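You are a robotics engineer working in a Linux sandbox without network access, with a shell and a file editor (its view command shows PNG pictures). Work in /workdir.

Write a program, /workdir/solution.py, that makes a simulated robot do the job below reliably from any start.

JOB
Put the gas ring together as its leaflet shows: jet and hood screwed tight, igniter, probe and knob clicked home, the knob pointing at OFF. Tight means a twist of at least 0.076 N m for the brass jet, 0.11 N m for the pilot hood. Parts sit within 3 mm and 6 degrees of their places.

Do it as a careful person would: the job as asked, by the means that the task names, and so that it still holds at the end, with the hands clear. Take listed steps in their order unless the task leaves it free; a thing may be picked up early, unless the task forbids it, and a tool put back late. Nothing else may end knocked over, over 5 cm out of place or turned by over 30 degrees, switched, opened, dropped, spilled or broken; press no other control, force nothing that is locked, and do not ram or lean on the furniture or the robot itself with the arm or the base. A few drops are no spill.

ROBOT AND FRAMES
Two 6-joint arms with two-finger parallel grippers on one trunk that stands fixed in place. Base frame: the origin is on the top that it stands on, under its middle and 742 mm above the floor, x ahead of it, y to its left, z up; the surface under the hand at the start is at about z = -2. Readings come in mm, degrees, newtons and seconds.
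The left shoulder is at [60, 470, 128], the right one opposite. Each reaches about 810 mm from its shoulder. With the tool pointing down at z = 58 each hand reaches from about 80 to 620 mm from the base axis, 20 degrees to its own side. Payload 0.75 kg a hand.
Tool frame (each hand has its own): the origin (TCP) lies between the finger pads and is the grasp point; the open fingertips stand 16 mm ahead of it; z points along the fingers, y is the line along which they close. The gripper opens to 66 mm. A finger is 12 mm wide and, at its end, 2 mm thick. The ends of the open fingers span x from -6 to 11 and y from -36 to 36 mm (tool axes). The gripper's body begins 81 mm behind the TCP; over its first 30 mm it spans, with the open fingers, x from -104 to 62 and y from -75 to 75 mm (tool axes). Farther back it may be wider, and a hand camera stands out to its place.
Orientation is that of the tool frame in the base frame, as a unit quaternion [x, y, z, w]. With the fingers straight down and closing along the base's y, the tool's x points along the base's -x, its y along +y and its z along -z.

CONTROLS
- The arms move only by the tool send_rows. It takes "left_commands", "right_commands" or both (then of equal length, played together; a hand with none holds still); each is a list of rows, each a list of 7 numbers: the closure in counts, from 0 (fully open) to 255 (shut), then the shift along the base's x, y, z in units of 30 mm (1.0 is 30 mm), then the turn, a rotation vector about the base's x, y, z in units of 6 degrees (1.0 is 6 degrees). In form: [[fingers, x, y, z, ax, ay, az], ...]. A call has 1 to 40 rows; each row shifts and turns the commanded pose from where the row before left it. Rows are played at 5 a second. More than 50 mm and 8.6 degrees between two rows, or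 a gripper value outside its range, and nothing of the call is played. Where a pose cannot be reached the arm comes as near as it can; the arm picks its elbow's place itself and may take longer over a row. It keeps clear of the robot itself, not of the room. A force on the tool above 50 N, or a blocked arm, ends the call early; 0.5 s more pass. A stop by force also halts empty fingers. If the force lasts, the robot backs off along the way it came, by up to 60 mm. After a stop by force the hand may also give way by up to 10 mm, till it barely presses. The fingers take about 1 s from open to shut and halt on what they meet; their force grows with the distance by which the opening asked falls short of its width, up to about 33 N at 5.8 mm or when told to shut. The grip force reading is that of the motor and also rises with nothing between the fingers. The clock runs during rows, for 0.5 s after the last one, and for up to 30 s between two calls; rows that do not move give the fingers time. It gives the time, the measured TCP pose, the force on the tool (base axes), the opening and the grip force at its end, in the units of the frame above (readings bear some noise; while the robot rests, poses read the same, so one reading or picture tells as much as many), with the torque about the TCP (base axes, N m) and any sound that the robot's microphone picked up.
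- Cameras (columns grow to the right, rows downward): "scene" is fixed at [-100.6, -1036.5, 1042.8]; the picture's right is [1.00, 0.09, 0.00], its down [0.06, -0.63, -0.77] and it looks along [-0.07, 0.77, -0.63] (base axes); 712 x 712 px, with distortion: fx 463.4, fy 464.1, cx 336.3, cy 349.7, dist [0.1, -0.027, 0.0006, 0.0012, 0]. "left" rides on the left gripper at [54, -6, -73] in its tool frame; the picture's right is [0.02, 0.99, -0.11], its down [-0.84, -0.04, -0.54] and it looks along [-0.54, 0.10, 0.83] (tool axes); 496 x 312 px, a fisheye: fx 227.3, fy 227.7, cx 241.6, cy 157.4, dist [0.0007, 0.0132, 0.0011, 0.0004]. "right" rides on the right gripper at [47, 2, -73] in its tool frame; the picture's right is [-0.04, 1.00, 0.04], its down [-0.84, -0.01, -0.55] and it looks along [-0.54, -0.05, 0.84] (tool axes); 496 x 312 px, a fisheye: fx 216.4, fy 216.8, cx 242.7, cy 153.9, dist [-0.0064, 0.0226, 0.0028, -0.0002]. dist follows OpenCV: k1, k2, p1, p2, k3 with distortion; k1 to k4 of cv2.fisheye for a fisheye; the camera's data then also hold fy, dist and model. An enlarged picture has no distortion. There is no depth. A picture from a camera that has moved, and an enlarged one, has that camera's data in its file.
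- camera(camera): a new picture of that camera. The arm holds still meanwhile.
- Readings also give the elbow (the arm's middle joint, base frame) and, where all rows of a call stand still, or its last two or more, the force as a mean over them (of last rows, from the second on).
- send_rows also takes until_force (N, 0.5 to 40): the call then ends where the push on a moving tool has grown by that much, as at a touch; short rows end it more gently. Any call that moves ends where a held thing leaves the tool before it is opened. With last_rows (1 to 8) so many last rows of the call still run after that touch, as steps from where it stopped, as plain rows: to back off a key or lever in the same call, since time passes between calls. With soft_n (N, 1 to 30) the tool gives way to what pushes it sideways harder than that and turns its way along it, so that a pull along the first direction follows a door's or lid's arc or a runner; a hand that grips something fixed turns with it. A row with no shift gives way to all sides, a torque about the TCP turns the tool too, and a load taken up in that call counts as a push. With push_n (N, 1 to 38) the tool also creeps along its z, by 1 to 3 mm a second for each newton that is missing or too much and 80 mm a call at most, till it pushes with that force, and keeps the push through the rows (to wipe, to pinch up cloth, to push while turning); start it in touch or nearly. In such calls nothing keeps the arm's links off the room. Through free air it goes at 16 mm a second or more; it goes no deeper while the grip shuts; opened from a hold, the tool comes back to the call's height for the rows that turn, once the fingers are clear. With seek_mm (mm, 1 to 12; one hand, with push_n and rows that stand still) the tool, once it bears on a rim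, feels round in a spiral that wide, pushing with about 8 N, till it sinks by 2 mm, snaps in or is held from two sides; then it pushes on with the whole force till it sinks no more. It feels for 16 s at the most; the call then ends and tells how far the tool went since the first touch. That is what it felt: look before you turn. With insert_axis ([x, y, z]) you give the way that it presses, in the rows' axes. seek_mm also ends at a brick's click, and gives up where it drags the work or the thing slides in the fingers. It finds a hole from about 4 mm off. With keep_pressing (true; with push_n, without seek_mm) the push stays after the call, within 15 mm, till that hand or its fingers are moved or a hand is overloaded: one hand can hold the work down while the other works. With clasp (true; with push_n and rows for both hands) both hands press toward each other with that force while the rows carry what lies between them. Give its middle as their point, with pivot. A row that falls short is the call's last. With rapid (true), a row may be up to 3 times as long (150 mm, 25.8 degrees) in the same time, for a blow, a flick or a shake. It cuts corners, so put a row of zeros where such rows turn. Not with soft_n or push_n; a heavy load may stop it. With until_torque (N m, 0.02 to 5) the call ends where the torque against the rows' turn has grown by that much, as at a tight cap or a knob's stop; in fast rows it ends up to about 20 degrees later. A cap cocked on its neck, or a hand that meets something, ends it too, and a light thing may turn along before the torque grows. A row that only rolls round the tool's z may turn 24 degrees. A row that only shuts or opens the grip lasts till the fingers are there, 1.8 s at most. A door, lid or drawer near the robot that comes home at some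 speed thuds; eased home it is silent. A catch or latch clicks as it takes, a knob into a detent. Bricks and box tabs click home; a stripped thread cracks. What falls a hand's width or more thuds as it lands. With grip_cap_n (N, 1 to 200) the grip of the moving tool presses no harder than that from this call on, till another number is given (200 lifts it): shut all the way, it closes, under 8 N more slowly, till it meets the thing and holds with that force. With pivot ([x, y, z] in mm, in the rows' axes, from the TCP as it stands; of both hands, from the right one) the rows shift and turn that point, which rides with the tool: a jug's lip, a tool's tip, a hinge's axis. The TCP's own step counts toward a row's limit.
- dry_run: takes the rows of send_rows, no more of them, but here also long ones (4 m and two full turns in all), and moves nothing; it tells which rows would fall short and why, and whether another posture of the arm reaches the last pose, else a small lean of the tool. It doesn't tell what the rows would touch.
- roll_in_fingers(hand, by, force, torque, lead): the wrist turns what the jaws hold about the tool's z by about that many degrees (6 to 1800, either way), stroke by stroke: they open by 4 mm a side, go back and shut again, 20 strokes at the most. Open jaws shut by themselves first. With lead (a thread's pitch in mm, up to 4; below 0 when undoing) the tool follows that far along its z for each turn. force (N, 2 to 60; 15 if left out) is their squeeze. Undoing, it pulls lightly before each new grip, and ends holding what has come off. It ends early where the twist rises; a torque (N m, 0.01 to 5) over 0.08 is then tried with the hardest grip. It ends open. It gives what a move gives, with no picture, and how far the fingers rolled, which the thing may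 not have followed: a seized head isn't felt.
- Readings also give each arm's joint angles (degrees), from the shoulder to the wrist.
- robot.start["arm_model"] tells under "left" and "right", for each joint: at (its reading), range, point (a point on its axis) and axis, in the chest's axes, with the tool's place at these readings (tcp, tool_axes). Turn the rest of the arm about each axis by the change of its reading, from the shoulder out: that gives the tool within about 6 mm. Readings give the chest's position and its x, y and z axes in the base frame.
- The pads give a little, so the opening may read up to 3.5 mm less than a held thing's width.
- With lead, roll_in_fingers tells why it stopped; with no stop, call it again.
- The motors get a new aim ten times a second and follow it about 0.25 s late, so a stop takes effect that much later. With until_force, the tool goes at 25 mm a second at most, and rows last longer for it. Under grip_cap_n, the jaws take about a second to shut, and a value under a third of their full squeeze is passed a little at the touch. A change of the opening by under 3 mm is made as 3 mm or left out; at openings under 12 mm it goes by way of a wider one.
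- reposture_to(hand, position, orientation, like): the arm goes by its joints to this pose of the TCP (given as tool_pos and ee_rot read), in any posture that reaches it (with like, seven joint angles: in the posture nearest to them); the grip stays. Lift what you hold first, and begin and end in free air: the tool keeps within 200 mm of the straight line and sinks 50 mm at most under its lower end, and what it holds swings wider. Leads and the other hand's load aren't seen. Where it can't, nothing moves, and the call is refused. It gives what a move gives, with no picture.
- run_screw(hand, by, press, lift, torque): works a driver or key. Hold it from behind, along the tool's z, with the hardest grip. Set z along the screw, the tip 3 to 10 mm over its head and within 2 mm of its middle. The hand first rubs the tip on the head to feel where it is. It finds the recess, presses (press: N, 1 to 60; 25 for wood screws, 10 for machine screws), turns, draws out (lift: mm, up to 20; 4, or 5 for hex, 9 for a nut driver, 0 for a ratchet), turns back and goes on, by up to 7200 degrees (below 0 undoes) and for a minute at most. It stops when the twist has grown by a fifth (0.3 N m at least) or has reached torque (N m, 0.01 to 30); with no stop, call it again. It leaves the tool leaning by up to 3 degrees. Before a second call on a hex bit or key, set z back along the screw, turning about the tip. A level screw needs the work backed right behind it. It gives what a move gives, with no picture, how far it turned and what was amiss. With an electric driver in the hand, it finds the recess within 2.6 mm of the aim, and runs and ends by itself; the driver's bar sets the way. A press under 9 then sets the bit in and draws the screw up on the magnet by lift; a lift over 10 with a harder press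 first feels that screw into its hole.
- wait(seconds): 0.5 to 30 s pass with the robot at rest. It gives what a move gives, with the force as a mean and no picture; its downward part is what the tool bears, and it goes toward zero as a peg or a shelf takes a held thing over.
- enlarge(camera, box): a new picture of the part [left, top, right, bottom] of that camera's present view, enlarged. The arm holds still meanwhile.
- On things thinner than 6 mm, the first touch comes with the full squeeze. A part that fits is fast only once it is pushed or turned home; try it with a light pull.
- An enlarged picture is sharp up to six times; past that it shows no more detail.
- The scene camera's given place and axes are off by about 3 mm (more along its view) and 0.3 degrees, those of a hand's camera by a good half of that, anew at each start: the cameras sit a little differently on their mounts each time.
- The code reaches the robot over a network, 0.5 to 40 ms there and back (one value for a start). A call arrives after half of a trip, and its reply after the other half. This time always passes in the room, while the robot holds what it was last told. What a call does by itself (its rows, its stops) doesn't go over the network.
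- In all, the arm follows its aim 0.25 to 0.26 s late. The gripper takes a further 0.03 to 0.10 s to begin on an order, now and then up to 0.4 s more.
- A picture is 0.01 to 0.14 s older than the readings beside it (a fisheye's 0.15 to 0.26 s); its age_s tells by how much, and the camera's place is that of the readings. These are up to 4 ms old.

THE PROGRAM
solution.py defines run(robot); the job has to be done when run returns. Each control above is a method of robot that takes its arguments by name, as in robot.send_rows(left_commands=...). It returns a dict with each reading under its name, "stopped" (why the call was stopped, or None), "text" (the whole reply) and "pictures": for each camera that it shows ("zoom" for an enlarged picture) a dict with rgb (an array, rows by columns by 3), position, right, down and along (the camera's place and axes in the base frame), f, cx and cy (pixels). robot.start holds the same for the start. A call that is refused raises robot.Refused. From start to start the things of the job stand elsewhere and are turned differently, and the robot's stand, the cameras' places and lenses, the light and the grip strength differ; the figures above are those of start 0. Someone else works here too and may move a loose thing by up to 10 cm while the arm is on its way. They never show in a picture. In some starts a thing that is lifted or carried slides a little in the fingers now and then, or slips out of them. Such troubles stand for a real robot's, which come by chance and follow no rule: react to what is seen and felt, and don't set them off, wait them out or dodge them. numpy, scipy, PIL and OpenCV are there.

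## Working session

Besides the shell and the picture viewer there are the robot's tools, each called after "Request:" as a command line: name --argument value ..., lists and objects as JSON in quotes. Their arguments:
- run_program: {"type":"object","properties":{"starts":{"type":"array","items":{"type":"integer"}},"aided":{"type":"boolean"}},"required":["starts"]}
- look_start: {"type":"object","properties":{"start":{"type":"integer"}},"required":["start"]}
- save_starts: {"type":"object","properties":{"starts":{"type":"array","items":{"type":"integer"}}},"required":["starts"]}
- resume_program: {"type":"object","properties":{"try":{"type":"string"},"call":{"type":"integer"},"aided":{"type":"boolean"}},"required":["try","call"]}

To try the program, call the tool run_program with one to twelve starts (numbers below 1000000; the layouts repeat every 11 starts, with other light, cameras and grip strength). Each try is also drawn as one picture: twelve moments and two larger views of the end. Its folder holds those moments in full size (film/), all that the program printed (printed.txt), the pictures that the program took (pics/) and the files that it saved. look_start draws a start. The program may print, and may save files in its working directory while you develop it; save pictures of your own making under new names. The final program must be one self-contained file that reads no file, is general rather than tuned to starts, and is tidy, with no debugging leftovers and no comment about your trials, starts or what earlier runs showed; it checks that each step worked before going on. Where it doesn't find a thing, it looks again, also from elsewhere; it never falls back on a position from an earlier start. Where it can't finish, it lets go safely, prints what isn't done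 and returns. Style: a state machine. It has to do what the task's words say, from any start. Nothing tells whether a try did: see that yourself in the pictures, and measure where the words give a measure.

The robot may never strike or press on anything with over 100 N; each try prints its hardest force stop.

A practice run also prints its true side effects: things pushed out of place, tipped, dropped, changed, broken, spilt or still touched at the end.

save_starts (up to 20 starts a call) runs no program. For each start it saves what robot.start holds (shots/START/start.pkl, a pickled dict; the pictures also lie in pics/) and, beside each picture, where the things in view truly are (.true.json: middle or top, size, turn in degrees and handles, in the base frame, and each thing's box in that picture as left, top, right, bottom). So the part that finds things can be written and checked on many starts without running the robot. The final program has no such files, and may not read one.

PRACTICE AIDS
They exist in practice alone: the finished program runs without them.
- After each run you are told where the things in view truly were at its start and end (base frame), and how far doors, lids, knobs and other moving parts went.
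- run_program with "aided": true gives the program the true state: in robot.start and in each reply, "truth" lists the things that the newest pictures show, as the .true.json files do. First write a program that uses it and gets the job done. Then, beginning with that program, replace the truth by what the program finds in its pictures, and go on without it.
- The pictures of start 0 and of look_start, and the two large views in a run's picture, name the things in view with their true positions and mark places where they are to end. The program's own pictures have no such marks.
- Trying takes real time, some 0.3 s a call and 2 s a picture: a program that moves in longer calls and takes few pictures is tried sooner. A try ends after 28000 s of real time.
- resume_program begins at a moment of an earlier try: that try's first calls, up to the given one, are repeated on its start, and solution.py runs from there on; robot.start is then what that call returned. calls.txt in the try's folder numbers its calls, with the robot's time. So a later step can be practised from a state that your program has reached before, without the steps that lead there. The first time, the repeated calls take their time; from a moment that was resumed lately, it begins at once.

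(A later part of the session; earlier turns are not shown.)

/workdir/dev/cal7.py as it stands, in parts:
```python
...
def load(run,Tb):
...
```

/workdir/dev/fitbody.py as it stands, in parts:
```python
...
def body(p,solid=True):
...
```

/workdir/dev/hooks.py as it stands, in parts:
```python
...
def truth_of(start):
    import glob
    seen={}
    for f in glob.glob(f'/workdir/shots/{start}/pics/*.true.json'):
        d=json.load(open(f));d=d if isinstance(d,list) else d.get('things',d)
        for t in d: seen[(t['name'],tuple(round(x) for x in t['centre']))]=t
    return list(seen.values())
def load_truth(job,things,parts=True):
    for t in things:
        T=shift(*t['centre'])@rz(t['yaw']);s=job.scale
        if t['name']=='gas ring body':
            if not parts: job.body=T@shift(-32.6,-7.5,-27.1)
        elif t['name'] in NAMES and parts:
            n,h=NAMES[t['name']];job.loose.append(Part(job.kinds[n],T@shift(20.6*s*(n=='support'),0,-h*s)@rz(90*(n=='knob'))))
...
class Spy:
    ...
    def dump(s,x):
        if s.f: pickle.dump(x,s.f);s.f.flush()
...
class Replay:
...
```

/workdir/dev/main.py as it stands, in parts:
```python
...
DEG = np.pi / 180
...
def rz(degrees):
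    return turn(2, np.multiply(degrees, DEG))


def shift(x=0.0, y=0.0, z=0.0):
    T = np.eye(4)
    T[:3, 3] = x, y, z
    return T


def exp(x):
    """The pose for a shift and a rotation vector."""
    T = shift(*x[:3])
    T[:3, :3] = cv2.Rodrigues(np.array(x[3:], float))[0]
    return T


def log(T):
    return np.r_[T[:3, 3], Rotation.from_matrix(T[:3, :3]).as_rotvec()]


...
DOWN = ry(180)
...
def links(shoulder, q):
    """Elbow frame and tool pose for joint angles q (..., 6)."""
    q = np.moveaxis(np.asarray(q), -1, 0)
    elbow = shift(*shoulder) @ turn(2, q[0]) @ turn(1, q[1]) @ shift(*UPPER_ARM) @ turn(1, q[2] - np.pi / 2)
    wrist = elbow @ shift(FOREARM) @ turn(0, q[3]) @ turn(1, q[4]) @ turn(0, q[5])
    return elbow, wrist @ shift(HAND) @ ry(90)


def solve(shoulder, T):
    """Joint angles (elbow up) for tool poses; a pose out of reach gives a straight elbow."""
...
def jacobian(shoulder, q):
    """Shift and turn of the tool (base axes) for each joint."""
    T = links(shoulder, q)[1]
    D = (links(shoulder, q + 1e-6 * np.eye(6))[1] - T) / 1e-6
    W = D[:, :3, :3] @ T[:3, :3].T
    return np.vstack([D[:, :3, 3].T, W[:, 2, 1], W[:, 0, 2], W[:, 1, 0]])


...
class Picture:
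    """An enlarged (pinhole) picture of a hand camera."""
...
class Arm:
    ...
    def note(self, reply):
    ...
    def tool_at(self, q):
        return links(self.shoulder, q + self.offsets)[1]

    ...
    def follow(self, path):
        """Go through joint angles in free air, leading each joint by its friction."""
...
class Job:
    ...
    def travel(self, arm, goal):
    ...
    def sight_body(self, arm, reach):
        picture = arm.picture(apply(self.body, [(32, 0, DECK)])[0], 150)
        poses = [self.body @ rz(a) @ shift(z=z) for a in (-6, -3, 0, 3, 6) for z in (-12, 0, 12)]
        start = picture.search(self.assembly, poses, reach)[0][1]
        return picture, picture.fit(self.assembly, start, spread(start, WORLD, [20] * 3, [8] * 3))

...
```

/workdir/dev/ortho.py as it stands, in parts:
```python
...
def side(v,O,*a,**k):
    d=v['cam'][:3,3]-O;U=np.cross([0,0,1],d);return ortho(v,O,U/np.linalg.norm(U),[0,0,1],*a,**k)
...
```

Request:
run_program --starts '[0,1,6,8]'

```text
start 0: the program ran to its end; ended at 104 s after 58 calls; force stops 0; side effects: none; picture: runs/014_start0/film.png
truly, at the start (base frame, mm): gas ring body middle [250.0, 175.0, 25.0], turned -174.0 degrees; air collar middle [467.0, 501.0, 17.0], turned -120.0 degrees; burner dish middle [293.0, 440.0, 10.0], turned 9.0 degrees; burner cross middle [438.0, 374.0, 20.0], turned -86.0 degrees; burner head middle [425.0, 232.0, 7.0], turned 129.0 degrees; burner head middle [564.0, 435.0, 7.0], turned 26.0 degrees; burner head middle [127.0, -34.0, 7.0], turned -96.0 degrees; burner head middle [445.0, 92.0, 7.0], turned -91.0 degrees; pan support middle [343.0, -123.0, 49.0], turned -74.0 degrees; pan support middle [388.0, -110.0, 49.0], turned -74.0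 degrees; pan support middle [433.0, -97.0, 49.0], turned -74.0 degrees; pan support middle [477.0, -84.0, 49.0], turned -74.0 degrees; brass jet middle [214.0, -37.0, 6.0], turned 117.0 degrees; pilot hood middle [456.0, 181.0, 5.0], turned -119.0 degrees; spark igniter middle [401.0, -210.0, 33.0], turned -13.0 degrees; flame probe middle [464.0, -195.0, 33.0], turned -4.0 degrees
truly, at the end (base frame, mm): gas ring body middle [250.0, 175.0, 25.0], turned -174.0 degrees; air collar middle [467.0, 501.0, 17.0], turned -120.0 degrees; burner dish middle [293.0, 440.0, 10.0], turned 9.0 degrees; burner cross middle [438.0, 374.0, 20.0], turned -86.0 degrees; burner head middle [425.0, 232.0, 7.0], turned 129.0 degrees; burner head middle [564.0, 435.0, 7.0], turned 26.0 degrees; burner head middle [127.0, -34.0, 7.0], turned -96.0 degrees; burner head middle [445.0, 92.0, 7.0], turned -91.0 degrees; pan support middle [343.0, -123.0, 49.0], turned -74.0 degrees; pan support middle [388.0, -110.0, 49.0], turned -74.0 degrees; pan support middle [433.0, -97.0, 49.0], turned -74.0 degrees; pan support middle [477.0, -84.0, 49.0], turned -74.0 degrees; brass jet middle [214.0, -37.0, 6.0], turned 117.0 degrees; pilot hood middle [456.0, 181.0, 5.0], turned -119.0 degrees; spark igniter middle [401.0, -210.0, 33.0], turned -13.0 degrees; flame probe middle [464.0, -195.0, 33.0], turned -4.0 degrees
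  cal left 112 0.76 [ -70.7    33.18   57.8    16.12  112.42 -154.19]
  cal left 112 0.76 [ -98.34  -24.07  135.95   43.07   58.89 -155.4 ]
  cal left 112 0.79 [ -48.09   -3.85  113.24  -10.52   63.56 -134.87]
  cal left 112 0.78 [-33.67 -40.06 142.15 -36.27  51.64 -56.2 ]
  cal left 112 0.76 [-72.98  29.12  65.24   9.87 116.22 -31.11]
  cal left 112 0.77 [-86.71 -31.1  136.13  27.66  64.33  -9.8 ]
  cal left 112 0.78 [-56.87 -20.04 118.92  -4.11  71.86  -8.7 ]
  cal left 112 0.77 [-17.94  -7.   117.9  -40.01  83.97  -3.02]
  cal left 112 0.79 [-95.31   6.95 104.85  35.43  95.96  30.08]
  cal left 112 0.79 [-32.36 -36.32 139.29 -19.68  55.39 107.1 ]
  cal left 112 0.76 [-78.91  28.79  68.57  28.96 112.89 111.48]
  cal left 112 0.78 [-26.17   5.99  98.79 -20.97  90.68 114.01]
  cal left 112 0.77 [-71.33 -31.72 131.54  23.11  54.56 144.59]
  cal left 112 0.79 [-39.16  27.54  66.63 -10.73 109.58 142.19]
  cal right 37 0.77 [  72.95   16.83   87.12   -7.17   32.98 -144.71]
  cal right 37 0.77 [  81.93   46.62   38.53  -22.03   70.76 -142.63]
  cal right 37 0.77 [  55.7    44.72   40.5    25.07   78.51 -120.94]
  cal right 37 0.77 [  76.39   14.     62.73  -15.16   72.02 -100.2 ]
  cal right 37 0.78 [ 71.38  -9.02 108.12 -13.8   34.03 -92.84]
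  cal right 37 0.79 [ 71.86   8.55  86.73  -7.03  53.49 -55.71]
  cal right 37 0.78 [ 66.61  25.24  67.31  12.04  65.94 -27.71]
  cal right 37 0.77 [52.84 12.59 74.06 31.94 78.81 -1.96]
  cal right 37 0.74 [ 85.53  29.67  60.81 -15.11  69.93  40.19]
  cal right 37 0.78 [55.46 31.61 36.59 34.37 95.55 57.62]
  cal right 37 0.77 [76.5  33.62 39.12  5.57 86.18 70.86]
  cal right 37 0.75 [84.46 10.7  85.73 -8.69 48.72 79.59]
  cal right 37 0.76 [ 51.48  41.15  34.48  37.27  81.08 147.2 ]
  cal right 37 0.77 [ 69.9   39.04  53.11  10.54  58.16 155.2 ]
calibrated 0.9942497861265459 1.674756061695922 [286.19 187.03   1.13  -0.    -0.    -3.03] [array([ 0.41, -0.41, -0.1 , -0.71, -0.64,  2.02]), array([-0.93, -0.06, -0.05,  3.  , -1.31, -1.67])]

start 1: the program ran to its end; ended at 99 s after 59 calls; force stops 0; side effects: none; picture: runs/014_start1/film.png
truly, at the start (base frame, mm): gas ring body middle [115.0, 240.0, 20.0], turned 8.0 degrees; air collar middle [411.0, 597.0, 11.0], turned 152.0 degrees; burner dish middle [226.0, 563.0, 3.0], turned 110.0 degrees; burner cross middle [517.0, 574.0, 14.0], turned -82.0 degrees; burner head middle [442.0, 387.0, 1.0], turned 19.0 degrees; burner head middle [338.0, 244.0, 1.0], turned 8.0 degrees; burner head middle [256.0, -25.0, 1.0], turned -100.0 degrees; burner head middle [361.0, 310.0, 1.0], turned 82.0 degrees; pan support middle [333.0, 1.0, 45.0], turned -90.0 degrees; pan support middle [382.0, 1.0, 45.0], turned -90.0 degrees; pan support middle [431.0, 2.0, 45.0], turned -90.0 degrees; pan support middle [480.0, 2.0, 45.0], turned -90.0 degrees; brass jet middle [112.0, 16.0, -1.0], turned -18.0 degrees; pilot hood middle [389.0, 406.0, -1.0], turned -10.0 degrees; spark igniter middle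 [368.0, -85.0, 30.0], turned -90.0 degrees; flame probe middle [446.0, -85.0, 30.0], turned -90.0 degrees
truly, at the end (base frame, mm): gas ring body middle [115.0, 240.0, 20.0], turned 8.0 degrees; air collar middle [411.0, 597.0, 11.0], turned 152.0 degrees; burner dish middle [226.0, 563.0, 3.0], turned 110.0 degrees; burner cross middle [517.0, 574.0, 14.0], turned -82.0 degrees; burner head middle [442.0, 387.0, 1.0], turned 19.0 degrees; burner head middle [338.0, 244.0, 1.0], turned 8.0 degrees; burner head middle [256.0, -25.0, 1.0], turned -100.0 degrees; burner head middle [361.0, 310.0, 1.0], turned 82.0 degrees; pan support middle [333.0, 1.0, 45.0], turned -90.0 degrees; pan support middle [382.0, 1.0, 45.0], turned -90.0 degrees; pan support middle [431.0, 2.0, 45.0], turned -90.0 degrees; pan support middle [480.0, 2.0, 45.0], turned -90.0 degrees; brass jet middle [112.0, 16.0, -1.0], turned -18.0 degrees; pilot hood middle [389.0, 406.0, -1.0], turned -10.0 degrees; spark igniter middle [368.0, -85.0, 30.0], turned -90.0 degrees; gas knob middle [418.0, 244.0, 3.0], turned -82.0 degrees
  cal left 106 0.76 [-66.28  -2.19 102.53  -8.15  91.85 161.51]
  cal left 106 0.78 [-127.68  -29.76  134.01   31.62   78.05  143.65]
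  cal left 106 0.78 [-92.49 -52.74 140.72  12.61  64.52 131.99]
  cal left 106 0.56 [-25.41 -24.22 131.79 -27.73  80.35 117.43]
  cal left 106 0.72 [-113.43    9.82  101.41   29.08  101.16   71.63]
  cal left 106 0.76 [-144.43  -28.59  140.77   42.02   90.19   27.9 ]
  cal left 106 0.78 [-46.79  15.13  93.74 -16.49 111.5    4.94]
  cal left 106 0.78 [-63.35 -19.59 116.85  -7.08  90.9  -13.69]
  cal left 106 0.78 [-87.61 -50.1  138.7    2.93  74.04 -81.95]
  cal left 106 0.79 [ -9.35 -28.35 140.88 -41.83  89.93 -90.26]
  cal left 106 0.77 [ -52.67  -52.75  141.55  -21.7    69.9  -135.4 ]
  cal left 106 0.73 [-101.81    9.25   95.97   11.51  100.81 -144.97]
      [27 send_rows] ['left hand out of reach, approached as far as the arm can: row 6 (row 6: joint 5 at its end (1 is at the shoulder); short by 9.0 mm and 0.0 degrees)']
  cal left 106 0.78 [-102.      8.78   71.72   13.95  125.28 -138.9 ]
  cal left 106 0.79 [-111.83  -32.43  129.18   17.54   78.52 -153.55]
  cal right 19 0.76 [  73.58   38.94   35.21   13.75   78.39 -145.29]
  cal right 19 0.75 [  76.31   39.     45.08   12.96   66.84 -145.18]
  cal right 19 0.77 [  61.61   35.21   39.4    24.6    85.1  -110.  ]
  cal right 19 0.76 [  70.56   37.81   49.03   22.61   70.14 -107.47]
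  cal right 19 0.78 [81.29  9.89 76.51  6.18 68.24 -9.96]
  cal right 19 0.76 [ 82.73  26.24  67.82   6.88  58.94 -10.16]
  cal right 19 0.77 [75.93 25.71 73.19 26.96 53.7  15.75]
  cal right 19 0.78 [73.73 15.85 79.46 28.38 58.1  14.26]
  cal right 19 0.78 [71.76  6.85 84.1  28.21 63.   14.1 ]
  cal right 19 0.75 [74.98 34.36 53.6  27.33 67.72 65.63]
  cal right 19 0.75 [72.71 24.88 49.31 27.45 80.75 70.37]
  cal right 19 0.75 [ 77.74  21.73  79.78  28.85  39.82 104.78]
  cal right 19 0.75 [ 75.06   8.81  77.31  26.44  54.09 110.24]
  cal right 19 0.75 [ 70.95  32.67  58.77  30.37  57.34 156.81]
calibrated 1.0585326196413176 2.2810453609187267 [ 84.21 224.85  -5.58   0.     0.     0.13] [array([ 0.11, -0.46, -0.21, -3.83, -1.38,  0.48]), array([-0.82, -0.58, -0.4 ,  1.51,  1.72, -0.21])]

start 6: the program ran to its end; ended at 115 s after 60 calls; force stops 0; side effects: none; picture: runs/014_start6/film.png
truly, at the start (base frame, mm): gas ring body middle [318.0, 59.0, 26.0], turned -103.0 degrees; air collar middle [522.0, 411.0, 17.0], turned 34.0 degrees; burner dish middle [316.0, 347.0, 10.0], turned 170.0 degrees; burner cross middle [467.0, 280.0, 20.0], turned -96.0 degrees; burner head middle [499.0, 195.0, 7.0], turned 74.0 degrees; burner head middle [514.0, 146.0, 7.0], turned -84.0 degrees; burner head middle [503.0, -34.0, 7.0], turned 2.0 degrees; burner head middle [518.0, 36.0, 7.0], turned -76.0 degrees; pan support middle [302.0, -182.0, 50.0], turned -93.0 degrees; pan support middle [349.0, -185.0, 50.0], turned -93.0 degrees; pan support middle [396.0, -187.0, 50.0], turned -93.0 degrees; pan support middle [443.0, -189.0, 50.0], turned -93.0 degrees; brass jet middle [137.0, -43.0, 6.0], turned 33.0 degrees; pilot hood middle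 [212.0, -187.0, 5.0], turned 120.0 degrees; spark igniter middle [324.0, -289.0, 33.0], turned -66.0 degrees; flame probe middle [408.0, -250.0, 33.0], turned 156.0 degrees
truly, at the end (base frame, mm): gas ring body middle [318.0, 59.0, 26.0], turned -103.0 degrees; air collar middle [522.0, 411.0, 17.0], turned 34.0 degrees; burner dish middle [316.0, 347.0, 10.0], turned 170.0 degrees; burner cross middle [467.0, 280.0, 20.0], turned -96.0 degrees; burner head middle [499.0, 195.0, 7.0], turned 74.0 degrees; burner head middle [514.0, 146.0, 7.0], turned -84.0 degrees; burner head middle [503.0, -34.0, 7.0], turned 2.0 degrees; burner head middle [518.0, 36.0, 7.0], turned -76.0 degrees; pan support middle [302.0, -182.0, 50.0], turned -93.0 degrees; pan support middle [349.0, -185.0, 50.0], turned -93.0 degrees; pan support middle [396.0, -187.0, 50.0], turned -93.0 degrees; pan support middle [443.0, -189.0, 50.0], turned -93.0 degrees; brass jet middle [137.0, -43.0, 6.0], turned 33.0 degrees; pilot hood middle [212.0, -187.0, 5.0], turned 120.0 degrees; spark igniter middle [324.0, -289.0, 33.0], turned -66.0 degrees; flame probe middle [408.0, -250.0, 33.0], turned 156.0 degrees
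  cal left 98 0.73 [ -84.42   36.95   54.68   35.54   96.59 -159.32]
  cal left 98 0.75 [ -34.84    7.59   96.63  -33.13   62.75 -157.69]
  cal left 98 0.76 [ -42.11  -15.13  127.76  -39.48   29.91 -146.66]
  cal left 98 0.76 [ -84.03    1.74  106.1    32.67   56.62 -129.19]
  cal left 98 0.75 [ -36.68   42.81   39.84  -34.01  104.38 -133.97]
  cal left 98 0.77 [-29.36   4.44 106.73 -50.79  68.53 -44.83]
  cal left 98 0.74 [-56.09 -16.48 126.07 -16.96  37.88 -31.59]
  cal left 98 0.74 [-72.11   5.09  93.86  17.82  76.35  18.14]
  cal left 98 0.75 [-56.9   41.27  44.1   -1.52 111.03  40.96]
  cal left 98 0.77 [-39.97  -3.78 111.21 -23.43  59.87  66.53]
  cal left 98 0.74 [-81.25  -9.58 122.29  49.67  51.15  75.32]
  cal left 98 0.76 [-34.22  23.5   72.98 -24.1   89.85 108.06]
  cal left 98 0.75 [-85.38  37.79  54.76  44.42 103.85 111.29]
  cal left 98 0.76 [-64.34  -5.03 106.5   15.05  49.62 159.46]
  cal right 114 0.75 [  71.28   12.63   71.68  -11.45   67.11 -159.82]
  cal right 114 0.75 [  35.75   27.27   62.35   34.71   78.99 -147.59]
  cal right 114 0.74 [  80.77   37.84   43.26  -31.74   89.42 -110.45]
  cal right 114 0.74 [ 59.55   0.68 107.91   0.24  35.57 -75.5 ]
  cal right 114 0.75 [ 36.78   4.21  82.86  28.54  86.49 -19.57]
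  cal right 114 0.75 [ 83.12  22.69  45.8  -25.12 107.55 -19.22]
  cal right 114 0.75 [ 50.79  31.22  41.34  17.58 105.58   0.52]
  cal right 114 0.73 [ 94.96   1.    92.12 -36.38  81.83   7.9 ]
  cal right 114 0.74 [65.13 14.08 67.2   6.04 84.17 55.43]
  cal right 114 0.76 [42.14 17.27 84.84 45.77 68.95 62.41]
  cal right 114 0.75 [ 86.67  25.2   69.63 -28.54  72.86 123.9 ]
  cal right 114 0.77 [ 61.21  20.39  80.64  10.88  52.48 138.41]
  cal right 114 0.75 [ 52.99  44.24  37.59  24.53  89.53 140.1 ]
  cal right 114 0.75 [ 68.02  -8.45 106.79   2.3   36.11 144.23]
calibrated 1.0154687442073718 1.3118273449727313 [317.47  89.93  -1.84  -0.    -0.    -1.8 ] [array([ 0.48, -0.2 ,  0.49, -2.02, -1.05,  3.38]), array([ 0.53,  0.71, -0.56, -3.28,  1.68, -1.65])]

start 8: the program ran to its end; ended at 113 s after 58 calls; force stops 0; side effects: none; picture: runs/014_start8/film.png
truly, at the start (base frame, mm): gas ring body middle [231.0, 63.0, 20.0], turned -178.0 degrees; air collar middle [552.0, 465.0, 12.0], turned 19.0 degrees; burner dish middle [253.0, 372.0, 4.0], turned -88.0 degrees; burner cross middle [446.0, 357.0, 14.0], turned -82.0 degrees; burner head middle [148.0, -99.0, 1.0], turned -82.0 degrees; burner head middle [425.0, 175.0, 1.0], turned -69.0 degrees; burner head middle [538.0, -157.0, 1.0], turned -70.0 degrees; burner head middle [497.0, 260.0, 1.0], turned 97.0 degrees; pan support middle [284.0, -171.0, 45.0], turned -83.0 degrees; pan support middle [333.0, -165.0, 45.0], turned -83.0 degrees; pan support middle [381.0, -159.0, 45.0], turned -83.0 degrees; pan support middle [429.0, -153.0, 45.0], turned -83.0 degrees; brass jet middle [197.0, -87.0, 0.0], turned -170.0 degrees; pilot hood middle [408.0, -12.0, -1.0],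 turned -152.0 degrees; spark igniter middle [310.0, -242.0, 28.0], turned 104.0 degrees; flame probe middle [406.0, -242.0, 30.0], turned -83.0 degrees
truly, at the end (base frame, mm): gas ring body middle [231.0, 63.0, 20.0], turned -178.0 degrees; air collar middle [552.0, 465.0, 12.0], turned 19.0 degrees; burner dish middle [253.0, 372.0, 4.0], turned -88.0 degrees; burner cross middle [446.0, 357.0, 14.0], turned -82.0 degrees; burner head middle [148.0, -99.0, 1.0], turned -82.0 degrees; burner head middle [425.0, 175.0, 1.0], turned -69.0 degrees; burner head middle [497.0, 260.0, 1.0], turned 97.0 degrees; pan support middle [284.0, -171.0, 45.0], turned -83.0 degrees; pan support middle [333.0, -165.0, 45.0], turned -83.0 degrees; pan support middle [381.0, -159.0, 45.0], turned -83.0 degrees; pan support middle [429.0, -153.0, 45.0], turned -83.0 degrees; brass jet middle [197.0, -87.0, 0.0], turned -170.0 degrees; pilot hood middle [408.0, -12.0, -1.0], turned -152.0 degrees; spark igniter middle [310.0, -242.0, 28.0], turned 104.0 degrees; flame probe middle [406.0, -242.0, 30.0], turned -83.0 degrees; gas knob middle [434.0, 59.0, 3.0], turned -98.0 degrees
  cal left 77 0.74 [ -72.08   39.29   40.45    6.8   109.93 -156.8 ]
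  cal left 77 0.77 [ -52.56    7.63   91.57  -20.38   71.04 -137.04]
  cal left 77 0.75 [-92.46   8.69  95.14  23.89  76.49 -93.62]
  cal left 77 0.76 [-39.22  36.05  60.32 -40.89 104.57 -90.17]
  cal left 77 0.75 [-62.54 -21.83 129.58 -18.62  36.6  -87.12]
  cal left 77 0.74 [-71.45  -2.02 101.34   0.47  72.26 -22.49]
  cal left 77 0.75 [-39.79  -0.22 108.69 -39.76  73.31 -19.07]
  cal left 77 0.71 [-77.99  31.56  54.62  13.   113.59  16.23]
  cal left 77 0.75 [-49.16 -13.22 121.8  -21.95  56.26  54.27]
  cal left 77 0.76 [-97.45  -8.42 123.48  50.07  62.9   58.48]
  cal left 77 0.77 [-40.6   11.72  92.23 -25.02  81.82 101.87]
  cal left 77 0.72 [-80.46  26.98  62.08  23.22 101.35 108.07]
  cal left 77 0.73 [-82.46   7.87  90.49  24.31  74.91 142.82]
  cal left 77 0.74 [-68.8  -12.96 116.17   9.    47.51 152.69]
  cal right 107 0.77 [  70.25   22.92   75.32   -2.     63.19 -153.95]
  cal right 107 0.77 [  69.62   -3.43  113.58   -6.53   26.93 -148.08]
  cal right 107 0.77 [  83.56   39.66   46.55  -25.27   88.12 -145.99]
  cal right 107 0.78 [  37.65   19.72   64.1    28.41   88.73 -137.31]
  cal right 107 0.77 [ 64.29  40.05  43.59   9.64  97.67 -73.04]
  cal right 107 0.77 [ 62.77 -21.19 110.55   3.    59.78 -70.65]
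  cal right 107 0.77 [ 73.12   5.74  80.4   -7.23  79.12 -60.92]
  cal right 107 0.77 [ 52.69   6.79  99.06  37.47  62.74 -14.77]
      [47 send_rows] ["right hand out of reach, approached as far as the arm can: row 25 (row 25: the arm would meet the robot's body; short by 3.0 mm and 1.0 degrees)"]
  cal right 107 0.76 [110.17   2.95  83.24 -43.78  97.06 -19.69]
  cal right 107 0.77 [85.95 12.54 57.71 -5.78 98.84 35.56]
  cal right 107 0.74 [ 94.34 -17.82 110.03 -17.98  52.6   92.51]
  cal right 107 0.76 [ 47.91  17.95  83.83  41.91  62.63 127.15]
  cal right 107 0.77 [ 82.87  25.77  70.86 -16.14  64.92 124.3 ]
  cal right 107 0.77 [ 58.38  30.48  28.21  16.51  98.35 154.96]
calibrated 1.0465154302353505 1.4593140324943796 [265.99  69.28  -7.45  -0.    -0.    -3.12] [array([-0.66, -0.04, -0.37,  0.38, -0.89,  0.41]), array([ 0.37,  0.24,  0.13, -2.47,  0.44,  0.42])]
```

```bash
cd /workdir/dev && cat >> hooks.py <<'EOF'
def which(robot):
    for s in range(20):
        d=pickle.load(open(f'/workdir/shots/{s}/start.pkl','rb'))
        if norm(np.subtract(d['left_tool_pos'],robot.start['left_tool_pos']))<1: return s
EOF
cat > cal14.py <<'EOF'
from hooks import *
import io,contextlib
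out={}
for st in (0,1,6,8):
    r=Replay(f'014_start{st}');job=Job(r);load_truth(job,truth_of(st),False);S=[]
    for n,k,rep in r.it:
        if n=='send_rows':
            for a in job.arms:
                if a.side+'_commands' in k: a.note(rep);a.rows=k[a.side+'_commands']
        else:
            a=job.arms[k['camera']=='right'];a.picture=lambda *x,rep=rep,a=a:Picture(rep['pictures']['zoom'],a)
            p,fit=job.sight_body(a,50)
            row=np.array(a.rows[-2]);d=np.linalg.solve(jacobian(a.shoulder,p.q),np.r_[row[1:4]*30,row[4:]*6*DEG])
            S.append(dict(side=a.side,q=p.q,qr=a.q,seen=p.view@fit.pose,info=fit.information,score=fit.score,mount=a.given_mount,sh=a.shoulder,dir=np.sign(d),f=p.f,c=p.centre))
    out[st]=(S,job.body)
pickle.dump(out,open('cal14.pkl','wb'))
EOF
python3 cal14.py; cat > cal14b.py <<'EOF'
from hooks import *
D=pickle.load(open('cal14.pkl','rb'))
def grav(sh,q):
    def U(q):
        e,t=links(sh,q);return .8*e[...,2,3]*.6+.9*(e@shift(170))[...,2,3]+1.0*(t@shift(-12,0,-110))[...,2,3]
    return -(U(q+1e-5*np.eye(6))-U(q))/1e-5*9.81e-3
def fit(S,body,terms,show=False):
    G=np.array([grav(s['sh'],s['q']) for s in S]);Q=np.array([s['q'] for s in S]);side=np.array([s['side']=='right' for s in S])*1
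    W=[inv(np.linalg.cholesky(inv(s['info'])+np.diag(np.r_[[.35]*3,[.08*DEG]*3]**2))) for s in S]
    F=dict(g=G/[1,4,2.5,.5,.7,.1],sg=np.tanh(G/[1,.3,.3,.05,.05,.02]),d=np.array([s['dir'] for s in S]),lin=Q-Q.mean(0)*[0,1,1,0,1,0],s=np.sin(Q),c=np.cos(Q),s2=np.sin(2*Q),c2=np.cos(2*Q))
    n=len(terms)
    def res(x,raw=False):
        B=body@shift(*x[24:27]*10)@rz(x[27]*3);sc=1+.05*x[28];o=[]
        for i,s in enumerate(S):
            y=x[12*side[i]:][:12];q=s['q']+y[:6]*2.5*DEG;base=np.eye(4)
            for k,t in enumerate(terms):
                z=x[29+12*k+6*side[i]:][:6]
                if t=='base': base=shift(*s['sh'])@exp(z*np.r_[2,2,2,[.5*DEG]*3])@shift(*-s['sh'])
                else: q=q+z*F[t][i]*.5*DEG
            E=inv(base@links(s['sh'],q)[1]@s['mount']@exp(y[6:]*np.r_[2,2,2,[.25*DEG]*3]))@B;E[:3,3]/=sc
            e=log(inv(s['seen'])@E);o.append(e/np.r_[1,1,1,DEG,DEG,DEG] if raw else W[i]@e)
        return np.array(o) if raw else np.r_[np.ravel(o),x]
    r=least_squares(res,np.zeros(29+12*n));x=r.x
    print(terms,'cost %.0f'%(2*r.cost),res(x,True).std(0),x[24:29]*[10,10,10,3,5])
    if show:
        for k,t in enumerate(terms): print('    ',t,x[29+12*k:][:12]*.5)
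if __name__=='__main__':
  for st in (0,8):
    S,b=D[st];S=[s for s in S if s['score']>.65];print(st,np.std([s['q']-s['qr'] for s in S],0)/DEG)
    for t in ([],['g'],['sg'],['d'],['lin'],['s','c'],['base']): fit(S,b,t,True)
EOF
python3 cal14b.py
```

```text
Traceback (most recent call last):
  File "/workdir/dev/cal14.py", line 13, in <module>
    row=np.array(a.rows[-2]);d=np.linalg.solve(jacobian(a.shoulder,p.q),np.r_[row[1:4]*30,row[4:]*6*DEG])
                 ~~~~~~^^^^
IndexError: list index out of range
Traceback (most recent call last):
  File "/workdir/dev/cal14b.py", line 2, in <module>
    D=pickle.load(open('cal14.pkl','rb'))
                  ~~~~^^^^^^^^^^^^^^^^^^
FileNotFoundError: [Errno 2] No such file or directory: 'cal14.pkl'
```

```bash
cd /workdir/dev && sed -i "s/a.rows=k\[a.side+'_commands'\]/a.rows=getattr(a,'rows',[])+k[a.side+'_commands']/" cal14.py && python3 cal14.py && python3 cal14b.py
```

```text
0 [0.09 0.1  0.18 0.24 0.21 0.21]
[] cost 538 [0.45 0.7  0.51 0.16 0.19 0.14] [-4.74 -0.8   3.09  0.52 -0.51]
['g'] cost 395 [0.42 0.6  0.52 0.13 0.15 0.11] [-4.19 -1.34  0.61  0.55 -0.34]
     g [-0.    0.1  -0.14  0.32  0.32 -0.12  0.    0.09  0.02  0.22 -0.09 -0.06]
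['sg'] cost 440 [0.54 0.61 0.55 0.15 0.14 0.11] [-4.6  -1.28  1.22  0.54 -0.53]
     sg [ 0.   -0.02 -0.    0.18  0.08 -0.08 -0.   -0.01  0.    0.09 -0.06 -0.04]
['d'] cost 364 [0.41 0.59 0.48 0.13 0.14 0.11] [-3.87 -1.38  1.93  0.52 -0.58]
     d [-0.12 -0.15 -0.23 -0.19 -0.14 -0.07 -0.02 -0.05 -0.08 -0.12 -0.01  0.04]
['lin'] cost 374 [0.39 0.57 0.52 0.12 0.15 0.12] [-3.38 -1.74  2.13  0.48 -0.42]
     lin [-0.12 -0.34 -0.66 -0.43 -0.59 -0.02  0.19  0.03 -0.24 -0.25 -0.43  0.01]
['s', 'c'] cost 335 [0.4  0.54 0.5  0.11 0.14 0.11] [-3.26 -1.99  2.14  0.5  -0.34]
     s [-0.34 -0.26  0.21 -0.53  0.19 -0.02  0.13 -0.1   0.25 -0.2  -0.44  0.01]
     c [ 0.23  0.08  0.64 -0.29  0.7  -0.16 -0.14 -0.34  0.36  0.25  0.27 -0.02]
['base'] cost 255 [0.42 0.5  0.43 0.11 0.11 0.11] [-4.68 -1.55  1.47  0.38 -0.38]
     base [-0.03  0.32 -0.18  0.13  0.61  0.02 -0.02 -0.34  0.17 -0.39  0.07 -0.03]
8 [0.05 0.07 0.1  0.1  0.11 0.12]
[] cost 408 [0.6  0.38 0.6  0.13 0.18 0.13] [-2.65  2.45 -0.25 -0.52  4.82]
['g'] cost 343 [0.64 0.35 0.53 0.09 0.16 0.13] [-2.59  2.79 -1.82 -0.53  4.86]
     g [ 0.   -0.08 -0.02  0.17  0.09 -0.05  0.    0.08  0.07  0.14  0.1  -0.15]
['sg'] cost 375 [0.64 0.36 0.59 0.12 0.16 0.12] [-2.54  2.04 -0.95 -0.49  4.87]
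     sg [ 0.   -0.   -0.01  0.11  0.02 -0.02  0.    0.01  0.    0.01  0.07 -0.05]
['d'] cost 309 [0.49 0.32 0.6  0.12 0.14 0.11] [-2.58  1.77 -0.91 -0.5   5.08]
     d [-0.1  -0.04 -0.07 -0.15 -0.03 -0.08 -0.04  0.03 -0.02 -0.04 -0.06  0.02]
['lin'] cost 321 [0.61 0.36 0.47 0.11 0.16 0.12] [-2.9   2.54 -1.62 -0.54  4.89]
     lin [-0.04  0.03  0.16 -0.24  0.07  0.01 -0.24  0.12  0.1  -0.2   0.09  0.  ]
['s', 'c'] cost 256 [0.44 0.41 0.45 0.09 0.14 0.09] [-2.75  2.5  -1.72 -0.56  4.61]
     s [-0.46  0.04  0.34 -0.31 -0.39  0.02  0.89 -0.04 -0.13 -0.24 -0.1  -0.05]
     c [ 0.17 -0.5  -0.24 -0.12 -0.18 -0.11  0.66  0.12  0.06 -0.27  0.01  0.03]
['base'] cost 253 [0.58 0.31 0.47 0.07 0.09 0.13] [-2.88  2.28 -0.62 -0.75  4.54]
     base [-0.03 -0.2  -0.18  0.33  0.48 -0.02 -0.    0.22  0.19 -0.49 -0.1   0.01]
```

```bash
cd /workdir/dev && cat > t.py <<'EOF'
from cal14b import *
S,b=D[0]
for s in S[:10]: print((s['q']-s['qr'])/DEG*s['dir'],(links(s['sh'],s['q'])[1]-links(s['sh'],s['qr'])[1])[:3,3])
for st in (0,1,6,8):
    S,b=D[st];S=[s for s in S if s['score']>.65];print(st)
    fit(S,b,['base']);fit(S,b,['base','d']);fit(S,b,['base','g']);fit(S,b,['base','d','g'],True);fit(S,b,['base','d','sg']);fit(S,b,['base','d','g','s','c'])
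EOF
python3 t.py
```

```text
[0.02 0.18 0.23 0.06 0.26 0.05] [-0.06 -0.07 -0.1 ]
[ 0.01 -0.03  0.01  0.04 -0.04  0.09] [ 0.1   0.11 -0.1 ]
[-0.05  0.06  0.1  -0.1   0.07 -0.1 ] [ 0.13 -0.2   0.12]
[-0.22  0.19  0.09 -0.28  0.27 -0.42] [-0.12  0.09  0.06]
[-0.04 -0.12 -0.17 -0.24 -0.22 -0.03] [-0.39 -0.07 -0.26]
[-0.06  0.06  0.08 -0.06  0.18  0.05] [-0.03 -0.07 -0.23]
[-0.01  0.01 -0.04  0.03 -0.15 -0.07] [ 0.11 -0.37 -0.2 ]
[ 0.06 -0.15 -0.19  0.13 -0.22 -0.01] [ 0.01 -0.01 -0.06]
[-0.11 -0.    0.12 -0.27  0.05  0.26] [-0.21  0.07 -0.02]
[ 0.21 -0.07 -0.04  0.24 -0.2   0.29] [-0.12  0.18 -0.05]
0
['base'] cost 255 [0.42 0.5  0.43 0.11 0.11 0.11] [-4.68 -1.55  1.47  0.38 -0.38]
['base', 'd'] cost 176 [0.31 0.4  0.39 0.1  0.08 0.1 ] [-4.08 -1.61  1.06  0.33 -0.45]
['base', 'g'] cost 207 [0.36 0.45 0.41 0.09 0.1  0.1 ] [-4.62 -2.09 -0.27  0.36 -0.22]
['base', 'd', 'g'] cost 154 [0.3  0.37 0.37 0.1  0.07 0.09] [-4.16 -1.72  0.23  0.32 -0.34]
     base [-0.02  0.37 -0.02 -0.2   0.39  0.01 -0.01 -0.39  0.02  0.35 -0.18 -0.03]
     d [-0.11 -0.07 -0.11 -0.14 -0.05 -0.02 -0.02 -0.04 -0.07 -0.14 -0.04  0.05]
     g [-0.    0.   -0.03  0.08  0.19 -0.15  0.    0.03  0.33  0.09  0.   -0.1 ]
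['base', 'd', 'sg'] cost 153 [0.29 0.37 0.37 0.1  0.08 0.08] [-4.08 -1.64  0.48  0.33 -0.43]
['base', 'd', 'g', 's', 'c'] cost 123 [0.28 0.31 0.31 0.09 0.07 0.07] [-4.17 -1.8   0.4   0.3  -0.26]
1
['base'] cost 169 [0.33 0.38 0.5  0.1  0.07 0.06] [ 2.03 -2.3  -0.6  -0.53  6.17]
['base', 'd'] cost 138 [0.31 0.37 0.46 0.07 0.05 0.05] [ 1.67 -2.55 -0.66 -0.62  6.12]
['base', 'g'] cost 144 [0.31 0.34 0.48 0.07 0.06 0.07] [ 2.11 -2.23 -1.8  -0.55  6.14]
['base', 'd', 'g'] cost 119 [0.31 0.3  0.44 0.06 0.05 0.05] [ 1.81 -2.65 -0.98 -0.62  5.89]
     base [-0.02  0.65  0.42 -0.23  0.24  0.02  0.   -0.63 -0.41  0.27  0.61 -0.03]
     d [-0.05 -0.06 -0.   -0.02  0.01 -0.03  0.01  0.01 -0.03 -0.03 -0.03 -0.03]
     g [ 0.    0.06 -0.14  0.08  0.3   0.02 -0.   -0.07 -0.3   0.01 -0.11  0.02]
['base', 'd', 'sg'] cost 131 [0.32 0.34 0.45 0.07 0.05 0.05] [ 1.75 -2.68 -0.91 -0.61  6.11]
['base', 'd', 'g', 's', 'c'] cost 89 [0.29 0.26 0.3  0.05 0.05 0.04] [ 1.48 -2.34 -0.96 -0.66  6.22]
6
['base'] cost 220 [0.38 0.48 0.35 0.12 0.08 0.12] [ 3.33 -1.43 -0.49  0.02  1.28]
['base', 'd'] cost 134 [0.34 0.39 0.34 0.08 0.06 0.06] [ 3.11 -0.91 -1.44  0.01  1.39]
['base', 'g'] cost 196 [0.33 0.47 0.33 0.1  0.08 0.11] [ 3.2  -1.49 -1.12  0.03  1.17]
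['base', 'd', 'g'] cost 126 [0.32 0.38 0.32 0.08 0.06 0.06] [ 3.14 -0.89 -0.85  0.01  1.17]
     base [ 0.01  0.13  0.13 -0.03 -0.35  0.01  0.01 -0.11 -0.12 -0.55 -0.    0.02]
     d [-0.06 -0.12 -0.16 -0.18 -0.15 -0.07 -0.03 -0.03 -0.03 -0.11 -0.06  0.04]
     g [ 0.   -0.05 -0.52 -0.05  0.06 -0.01 -0.   -0.1  -0.36 -0.14 -0.09 -0.07]
['base', 'd', 'sg'] cost 121 [0.34 0.33 0.34 0.07 0.06 0.06] [ 2.88 -0.91 -1.49  0.01  1.47]
['base', 'd', 'g', 's', 'c'] cost 102 [0.27 0.32 0.29 0.06 0.06 0.05] [ 3.07 -1.04 -0.85  0.01  1.43]
8
['base'] cost 253 [0.58 0.31 0.47 0.07 0.09 0.13] [-2.88  2.28 -0.62 -0.75  4.54]
['base', 'd'] cost 202 [0.43 0.25 0.48 0.07 0.1  0.12] [-2.74  1.99 -0.54 -0.73  4.73]
['base', 'g'] cost 216 [0.53 0.27 0.44 0.07 0.09 0.12] [-2.61  2.97  0.52 -0.78  4.44]
['base', 'd', 'g'] cost 166 [0.38 0.26 0.43 0.06 0.09 0.1 ] [-2.53  2.94  0.29 -0.78  4.55]
     base [-0.03 -0.26  0.04  0.13  0.37 -0.02  0.    0.28 -0.05 -0.8  -0.05  0.01]
     d [-0.09 -0.01 -0.05 -0.12  0.   -0.06 -0.02 -0.   -0.02 -0.04 -0.07 -0.01]
     g [ 0.   -0.14 -0.36 -0.08  0.05 -0.13 -0.    0.01 -0.31 -0.13 -0.21 -0.21]
['base', 'd', 'sg'] cost 182 [0.42 0.23 0.45 0.07 0.09 0.11] [-2.84  1.85 -0.21 -0.72  4.74]
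['base', 'd', 'g', 's', 'c'] cost 104 [0.31 0.22 0.29 0.05 0.07 0.07] [-2.59  2.11 -1.44 -0.8   4.78]
```

```bash
cd /workdir/dev && cat > t.py <<'EOF'
from hooks import *
r=Replay('014_start0');job=Job(r);i=0
for n,k,rep in r.it:
    a=job.arms[0]
    if n=='send_rows': a.note(rep);last=rep
    else:
        p=Picture(rep['pictures']['zoom'],a);qj=np.array(last['left_joint angles'])[[0,1,3,4,5,6]]*[-1,1,1,-1,1,-1]*DEG
        print(log(inv(a.tool)@p.tool)/np.r_[1,1,1,DEG,DEG,DEG],log(inv(a.tool)@a.tool_at(qj))/np.r_[1,1,1,DEG,DEG,DEG],rep['pictures']['zoom'].get('age_s'));i+=1
    if i>9: break
EOF
python3 t.py; cd ..; cat > solution.py <<'EOF'
import sys; sys.path.insert(0,'/workdir/dev')
from hooks import *
def run(robot):
    robot=Spy(robot);job=Job(robot);tr=truth_of(which(robot))
    load_truth(job,tr,False);a=job.arms[0]
    def look(tag):
        p,f=job.sight_body(a,30);look.B=getattr(look,'B',f.pose)
        print(tag,log(inv(look.B)@f.pose)/np.r_[1,1,1,DEG,DEG,DEG],log(inv(a.tool)@p.tool)[3:]/DEG)
    T=shift(280,180,130)@rz(-50)@DOWN
    job.travel(a,T@rz(90)@shift(80,0,0));job.travel(a,T);look('now');look('again');a.note(robot.wait(seconds=2));look('wait')
    q=a.q
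    for j in range(6):
        for s in (1,-1):
            a.follow([q-s*3*DEG*np.eye(6)[j],q-s*1.5*DEG*np.eye(6)[j],q,q,q]);look('j%d%+d'%(j,s))
EOF
```

```text
[ 0.11  0.07  0.05 -0.04 -0.21 -0.06] [ 0.17  0.05  0.1  -0.01  0.01  0.  ] 0.208
[-0.12  0.09  0.1  -0.01 -0.07 -0.04] [ 0.23 -0.13 -0.26  0.07  0.22 -0.02] 0.222
[ 0.22 -0.12 -0.08  0.03 -0.08  0.01] [-0.2  -0.2  -0.15  0.01  0.1   0.05] 0.229
[ 0.07  0.08 -0.12  0.12 -0.21 -0.03] [0.17 0.17 0.06 0.03 0.02 0.1 ] 0.21
[ 0.17 -0.4   0.19  0.28 -0.02  0.05] [-0.11  0.29  0.27  0.07  0.07 -0.02] 0.197
[-0.02 -0.13  0.2   0.07 -0.12 -0.02] [ 0.05 -0.05  0.15 -0.1  -0.03  0.07] 0.221
[-0.31 -0.14  0.26  0.04 -0.1  -0.08] [ 0.12 -0.25  0.14 -0.09  0.06  0.05] 0.225
[-0.03  0.03  0.05  0.16 -0.22 -0.1 ] [ 0.03  0.18 -0.14 -0.    0.01 -0.01] 0.215
[-0.06 -0.2  -0.09  0.29 -0.16  0.14] [-0.12 -0.01 -0.    0.05  0.03  0.12] 0.213
[ 0.06 -0.21 -0.06  0.12 -0.16 -0.04] [-0.25 -0.69  0.19  0.05 -0.04  0.12] 0.205
```

Request:
run_program --starts '[0]'

```text
start 0: the program ran to its end; ended at 37 s after 31 calls; force stops 0; side effects: none; picture: runs/015_start0/film.png
truly, at the start (base frame, mm): gas ring body middle [250.0, 175.0, 25.0], turned -174.0 degrees; air collar middle [467.0, 501.0, 17.0], turned -120.0 degrees; burner dish middle [293.0, 440.0, 10.0], turned 9.0 degrees; burner cross middle [438.0, 374.0, 20.0], turned -86.0 degrees; burner head middle [425.0, 232.0, 7.0], turned 129.0 degrees; burner head middle [564.0, 435.0, 7.0], turned 26.0 degrees; burner head middle [127.0, -34.0, 7.0], turned -96.0 degrees; burner head middle [445.0, 92.0, 7.0], turned -91.0 degrees; pan support middle [343.0, -123.0, 49.0], turned -74.0 degrees; pan support middle [388.0, -110.0, 49.0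], turned -74.0 degrees; pan support middle [433.0, -97.0, 49.0], turned -74.0 degrees; pan support middle [477.0, -84.0, 49.0], turned -74.0 degrees; brass jet middle [214.0, -37.0, 6.0], turned 117.0 degrees; pilot hood middle [456.0, 181.0, 5.0], turned -119.0 degrees; spark igniter middle [401.0, -210.0, 33.0], turned -13.0 degrees; flame probe middle [464.0, -195.0, 33.0], turned -4.0 degrees
truly, at the end (base frame, mm): gas ring body middle [250.0, 175.0, 25.0], turned -174.0 degrees; air collar middle [467.0, 501.0, 17.0], turned -120.0 degrees; burner dish middle [293.0, 440.0, 10.0], turned 9.0 degrees; burner cross middle [438.0, 374.0, 20.0], turned -86.0 degrees; burner head middle [425.0, 232.0, 7.0], turned 129.0 degrees; burner head middle [564.0, 435.0, 7.0], turned 26.0 degrees; burner head middle [127.0, -34.0, 7.0], turned -96.0 degrees; burner head middle [445.0, 92.0, 7.0], turned -91.0 degrees; pan support middle [343.0, -123.0, 49.0], turned -74.0 degrees; pan support middle [388.0, -110.0, 49.0], turned -74.0 degrees; pan support middle [433.0, -97.0, 49.0], turned -74.0 degrees; pan support middle [477.0, -84.0, 49.0], turned -74.0 degrees; brass jet middle [214.0, -37.0, 6.0], turned 117.0 degrees; pilot hood middle [456.0, 181.0, 5.0], turned -119.0 degrees; spark igniter middle [401.0, -210.0, 33.0], turned -13.0 degrees; flame probe middle [464.0, -195.0, 33.0], turned -4.0 degrees
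now [-0.  0.  0.  0.  0.  0.] [ 0.1  -0.18 -0.03]
again [-0.75 -0.32  0.    0.01 -0.01 -0.04] [ 0.11 -0.18 -0.03]
wait [-1.01 -0.57 -0.02 -0.   -0.01 -0.02] [ 0.11 -0.18 -0.03]
j0+1 [-0.96 -0.62 -0.08 -0.    0.   -0.04] [ 0.14  0.01 -0.06]
j0-1 [-0.87 -0.48  0.05 -0.03 -0.04 -0.02] [ 0.14 -0.11  0.  ]
j1+1 [-1.06 -0.63  0.12  0.02 -0.03 -0.01] [ 0.1  -0.07  0.05]
j1-1 [-0.95 -0.4  -0.02 -0.01 -0.02 -0.04] [ 0.2  -0.08 -0.05]
j2+1 [-0.84 -0.64 -0.01  0.02 -0.05 -0.02] [ 0.13 -0.02 -0.06]
j2-1 [-1.06 -0.67  0.09 -0.02 -0.02 -0.02] [ 0.09 -0.12  0.  ]
j3+1 [-0.96 -0.78 -0.15 -0.   -0.04 -0.01] [ 0.15 -0.01 -0.01]
j3-1 [-0.89 -0.47 -0.06 -0.   -0.03 -0.02] [0.17 0.03 0.03]
j4+1 [-0.78 -0.61  0.11 -0.02 -0.04 -0.02] [ 0.08 -0.09 -0.07]
j4-1 [-0.91 -0.63  0.16 -0.01 -0.02 -0.02] [ 0.13 -0.17 -0.03]
j5+1 [-0.68 -0.55  0.02 -0.02 -0.05 -0.02] [ 0.24 -0.01  0.05]
j5-1 [-0.72 -0.53 -0.04 -0.01 -0.05 -0.02] [ 0.17 -0.1  -0.01]
```

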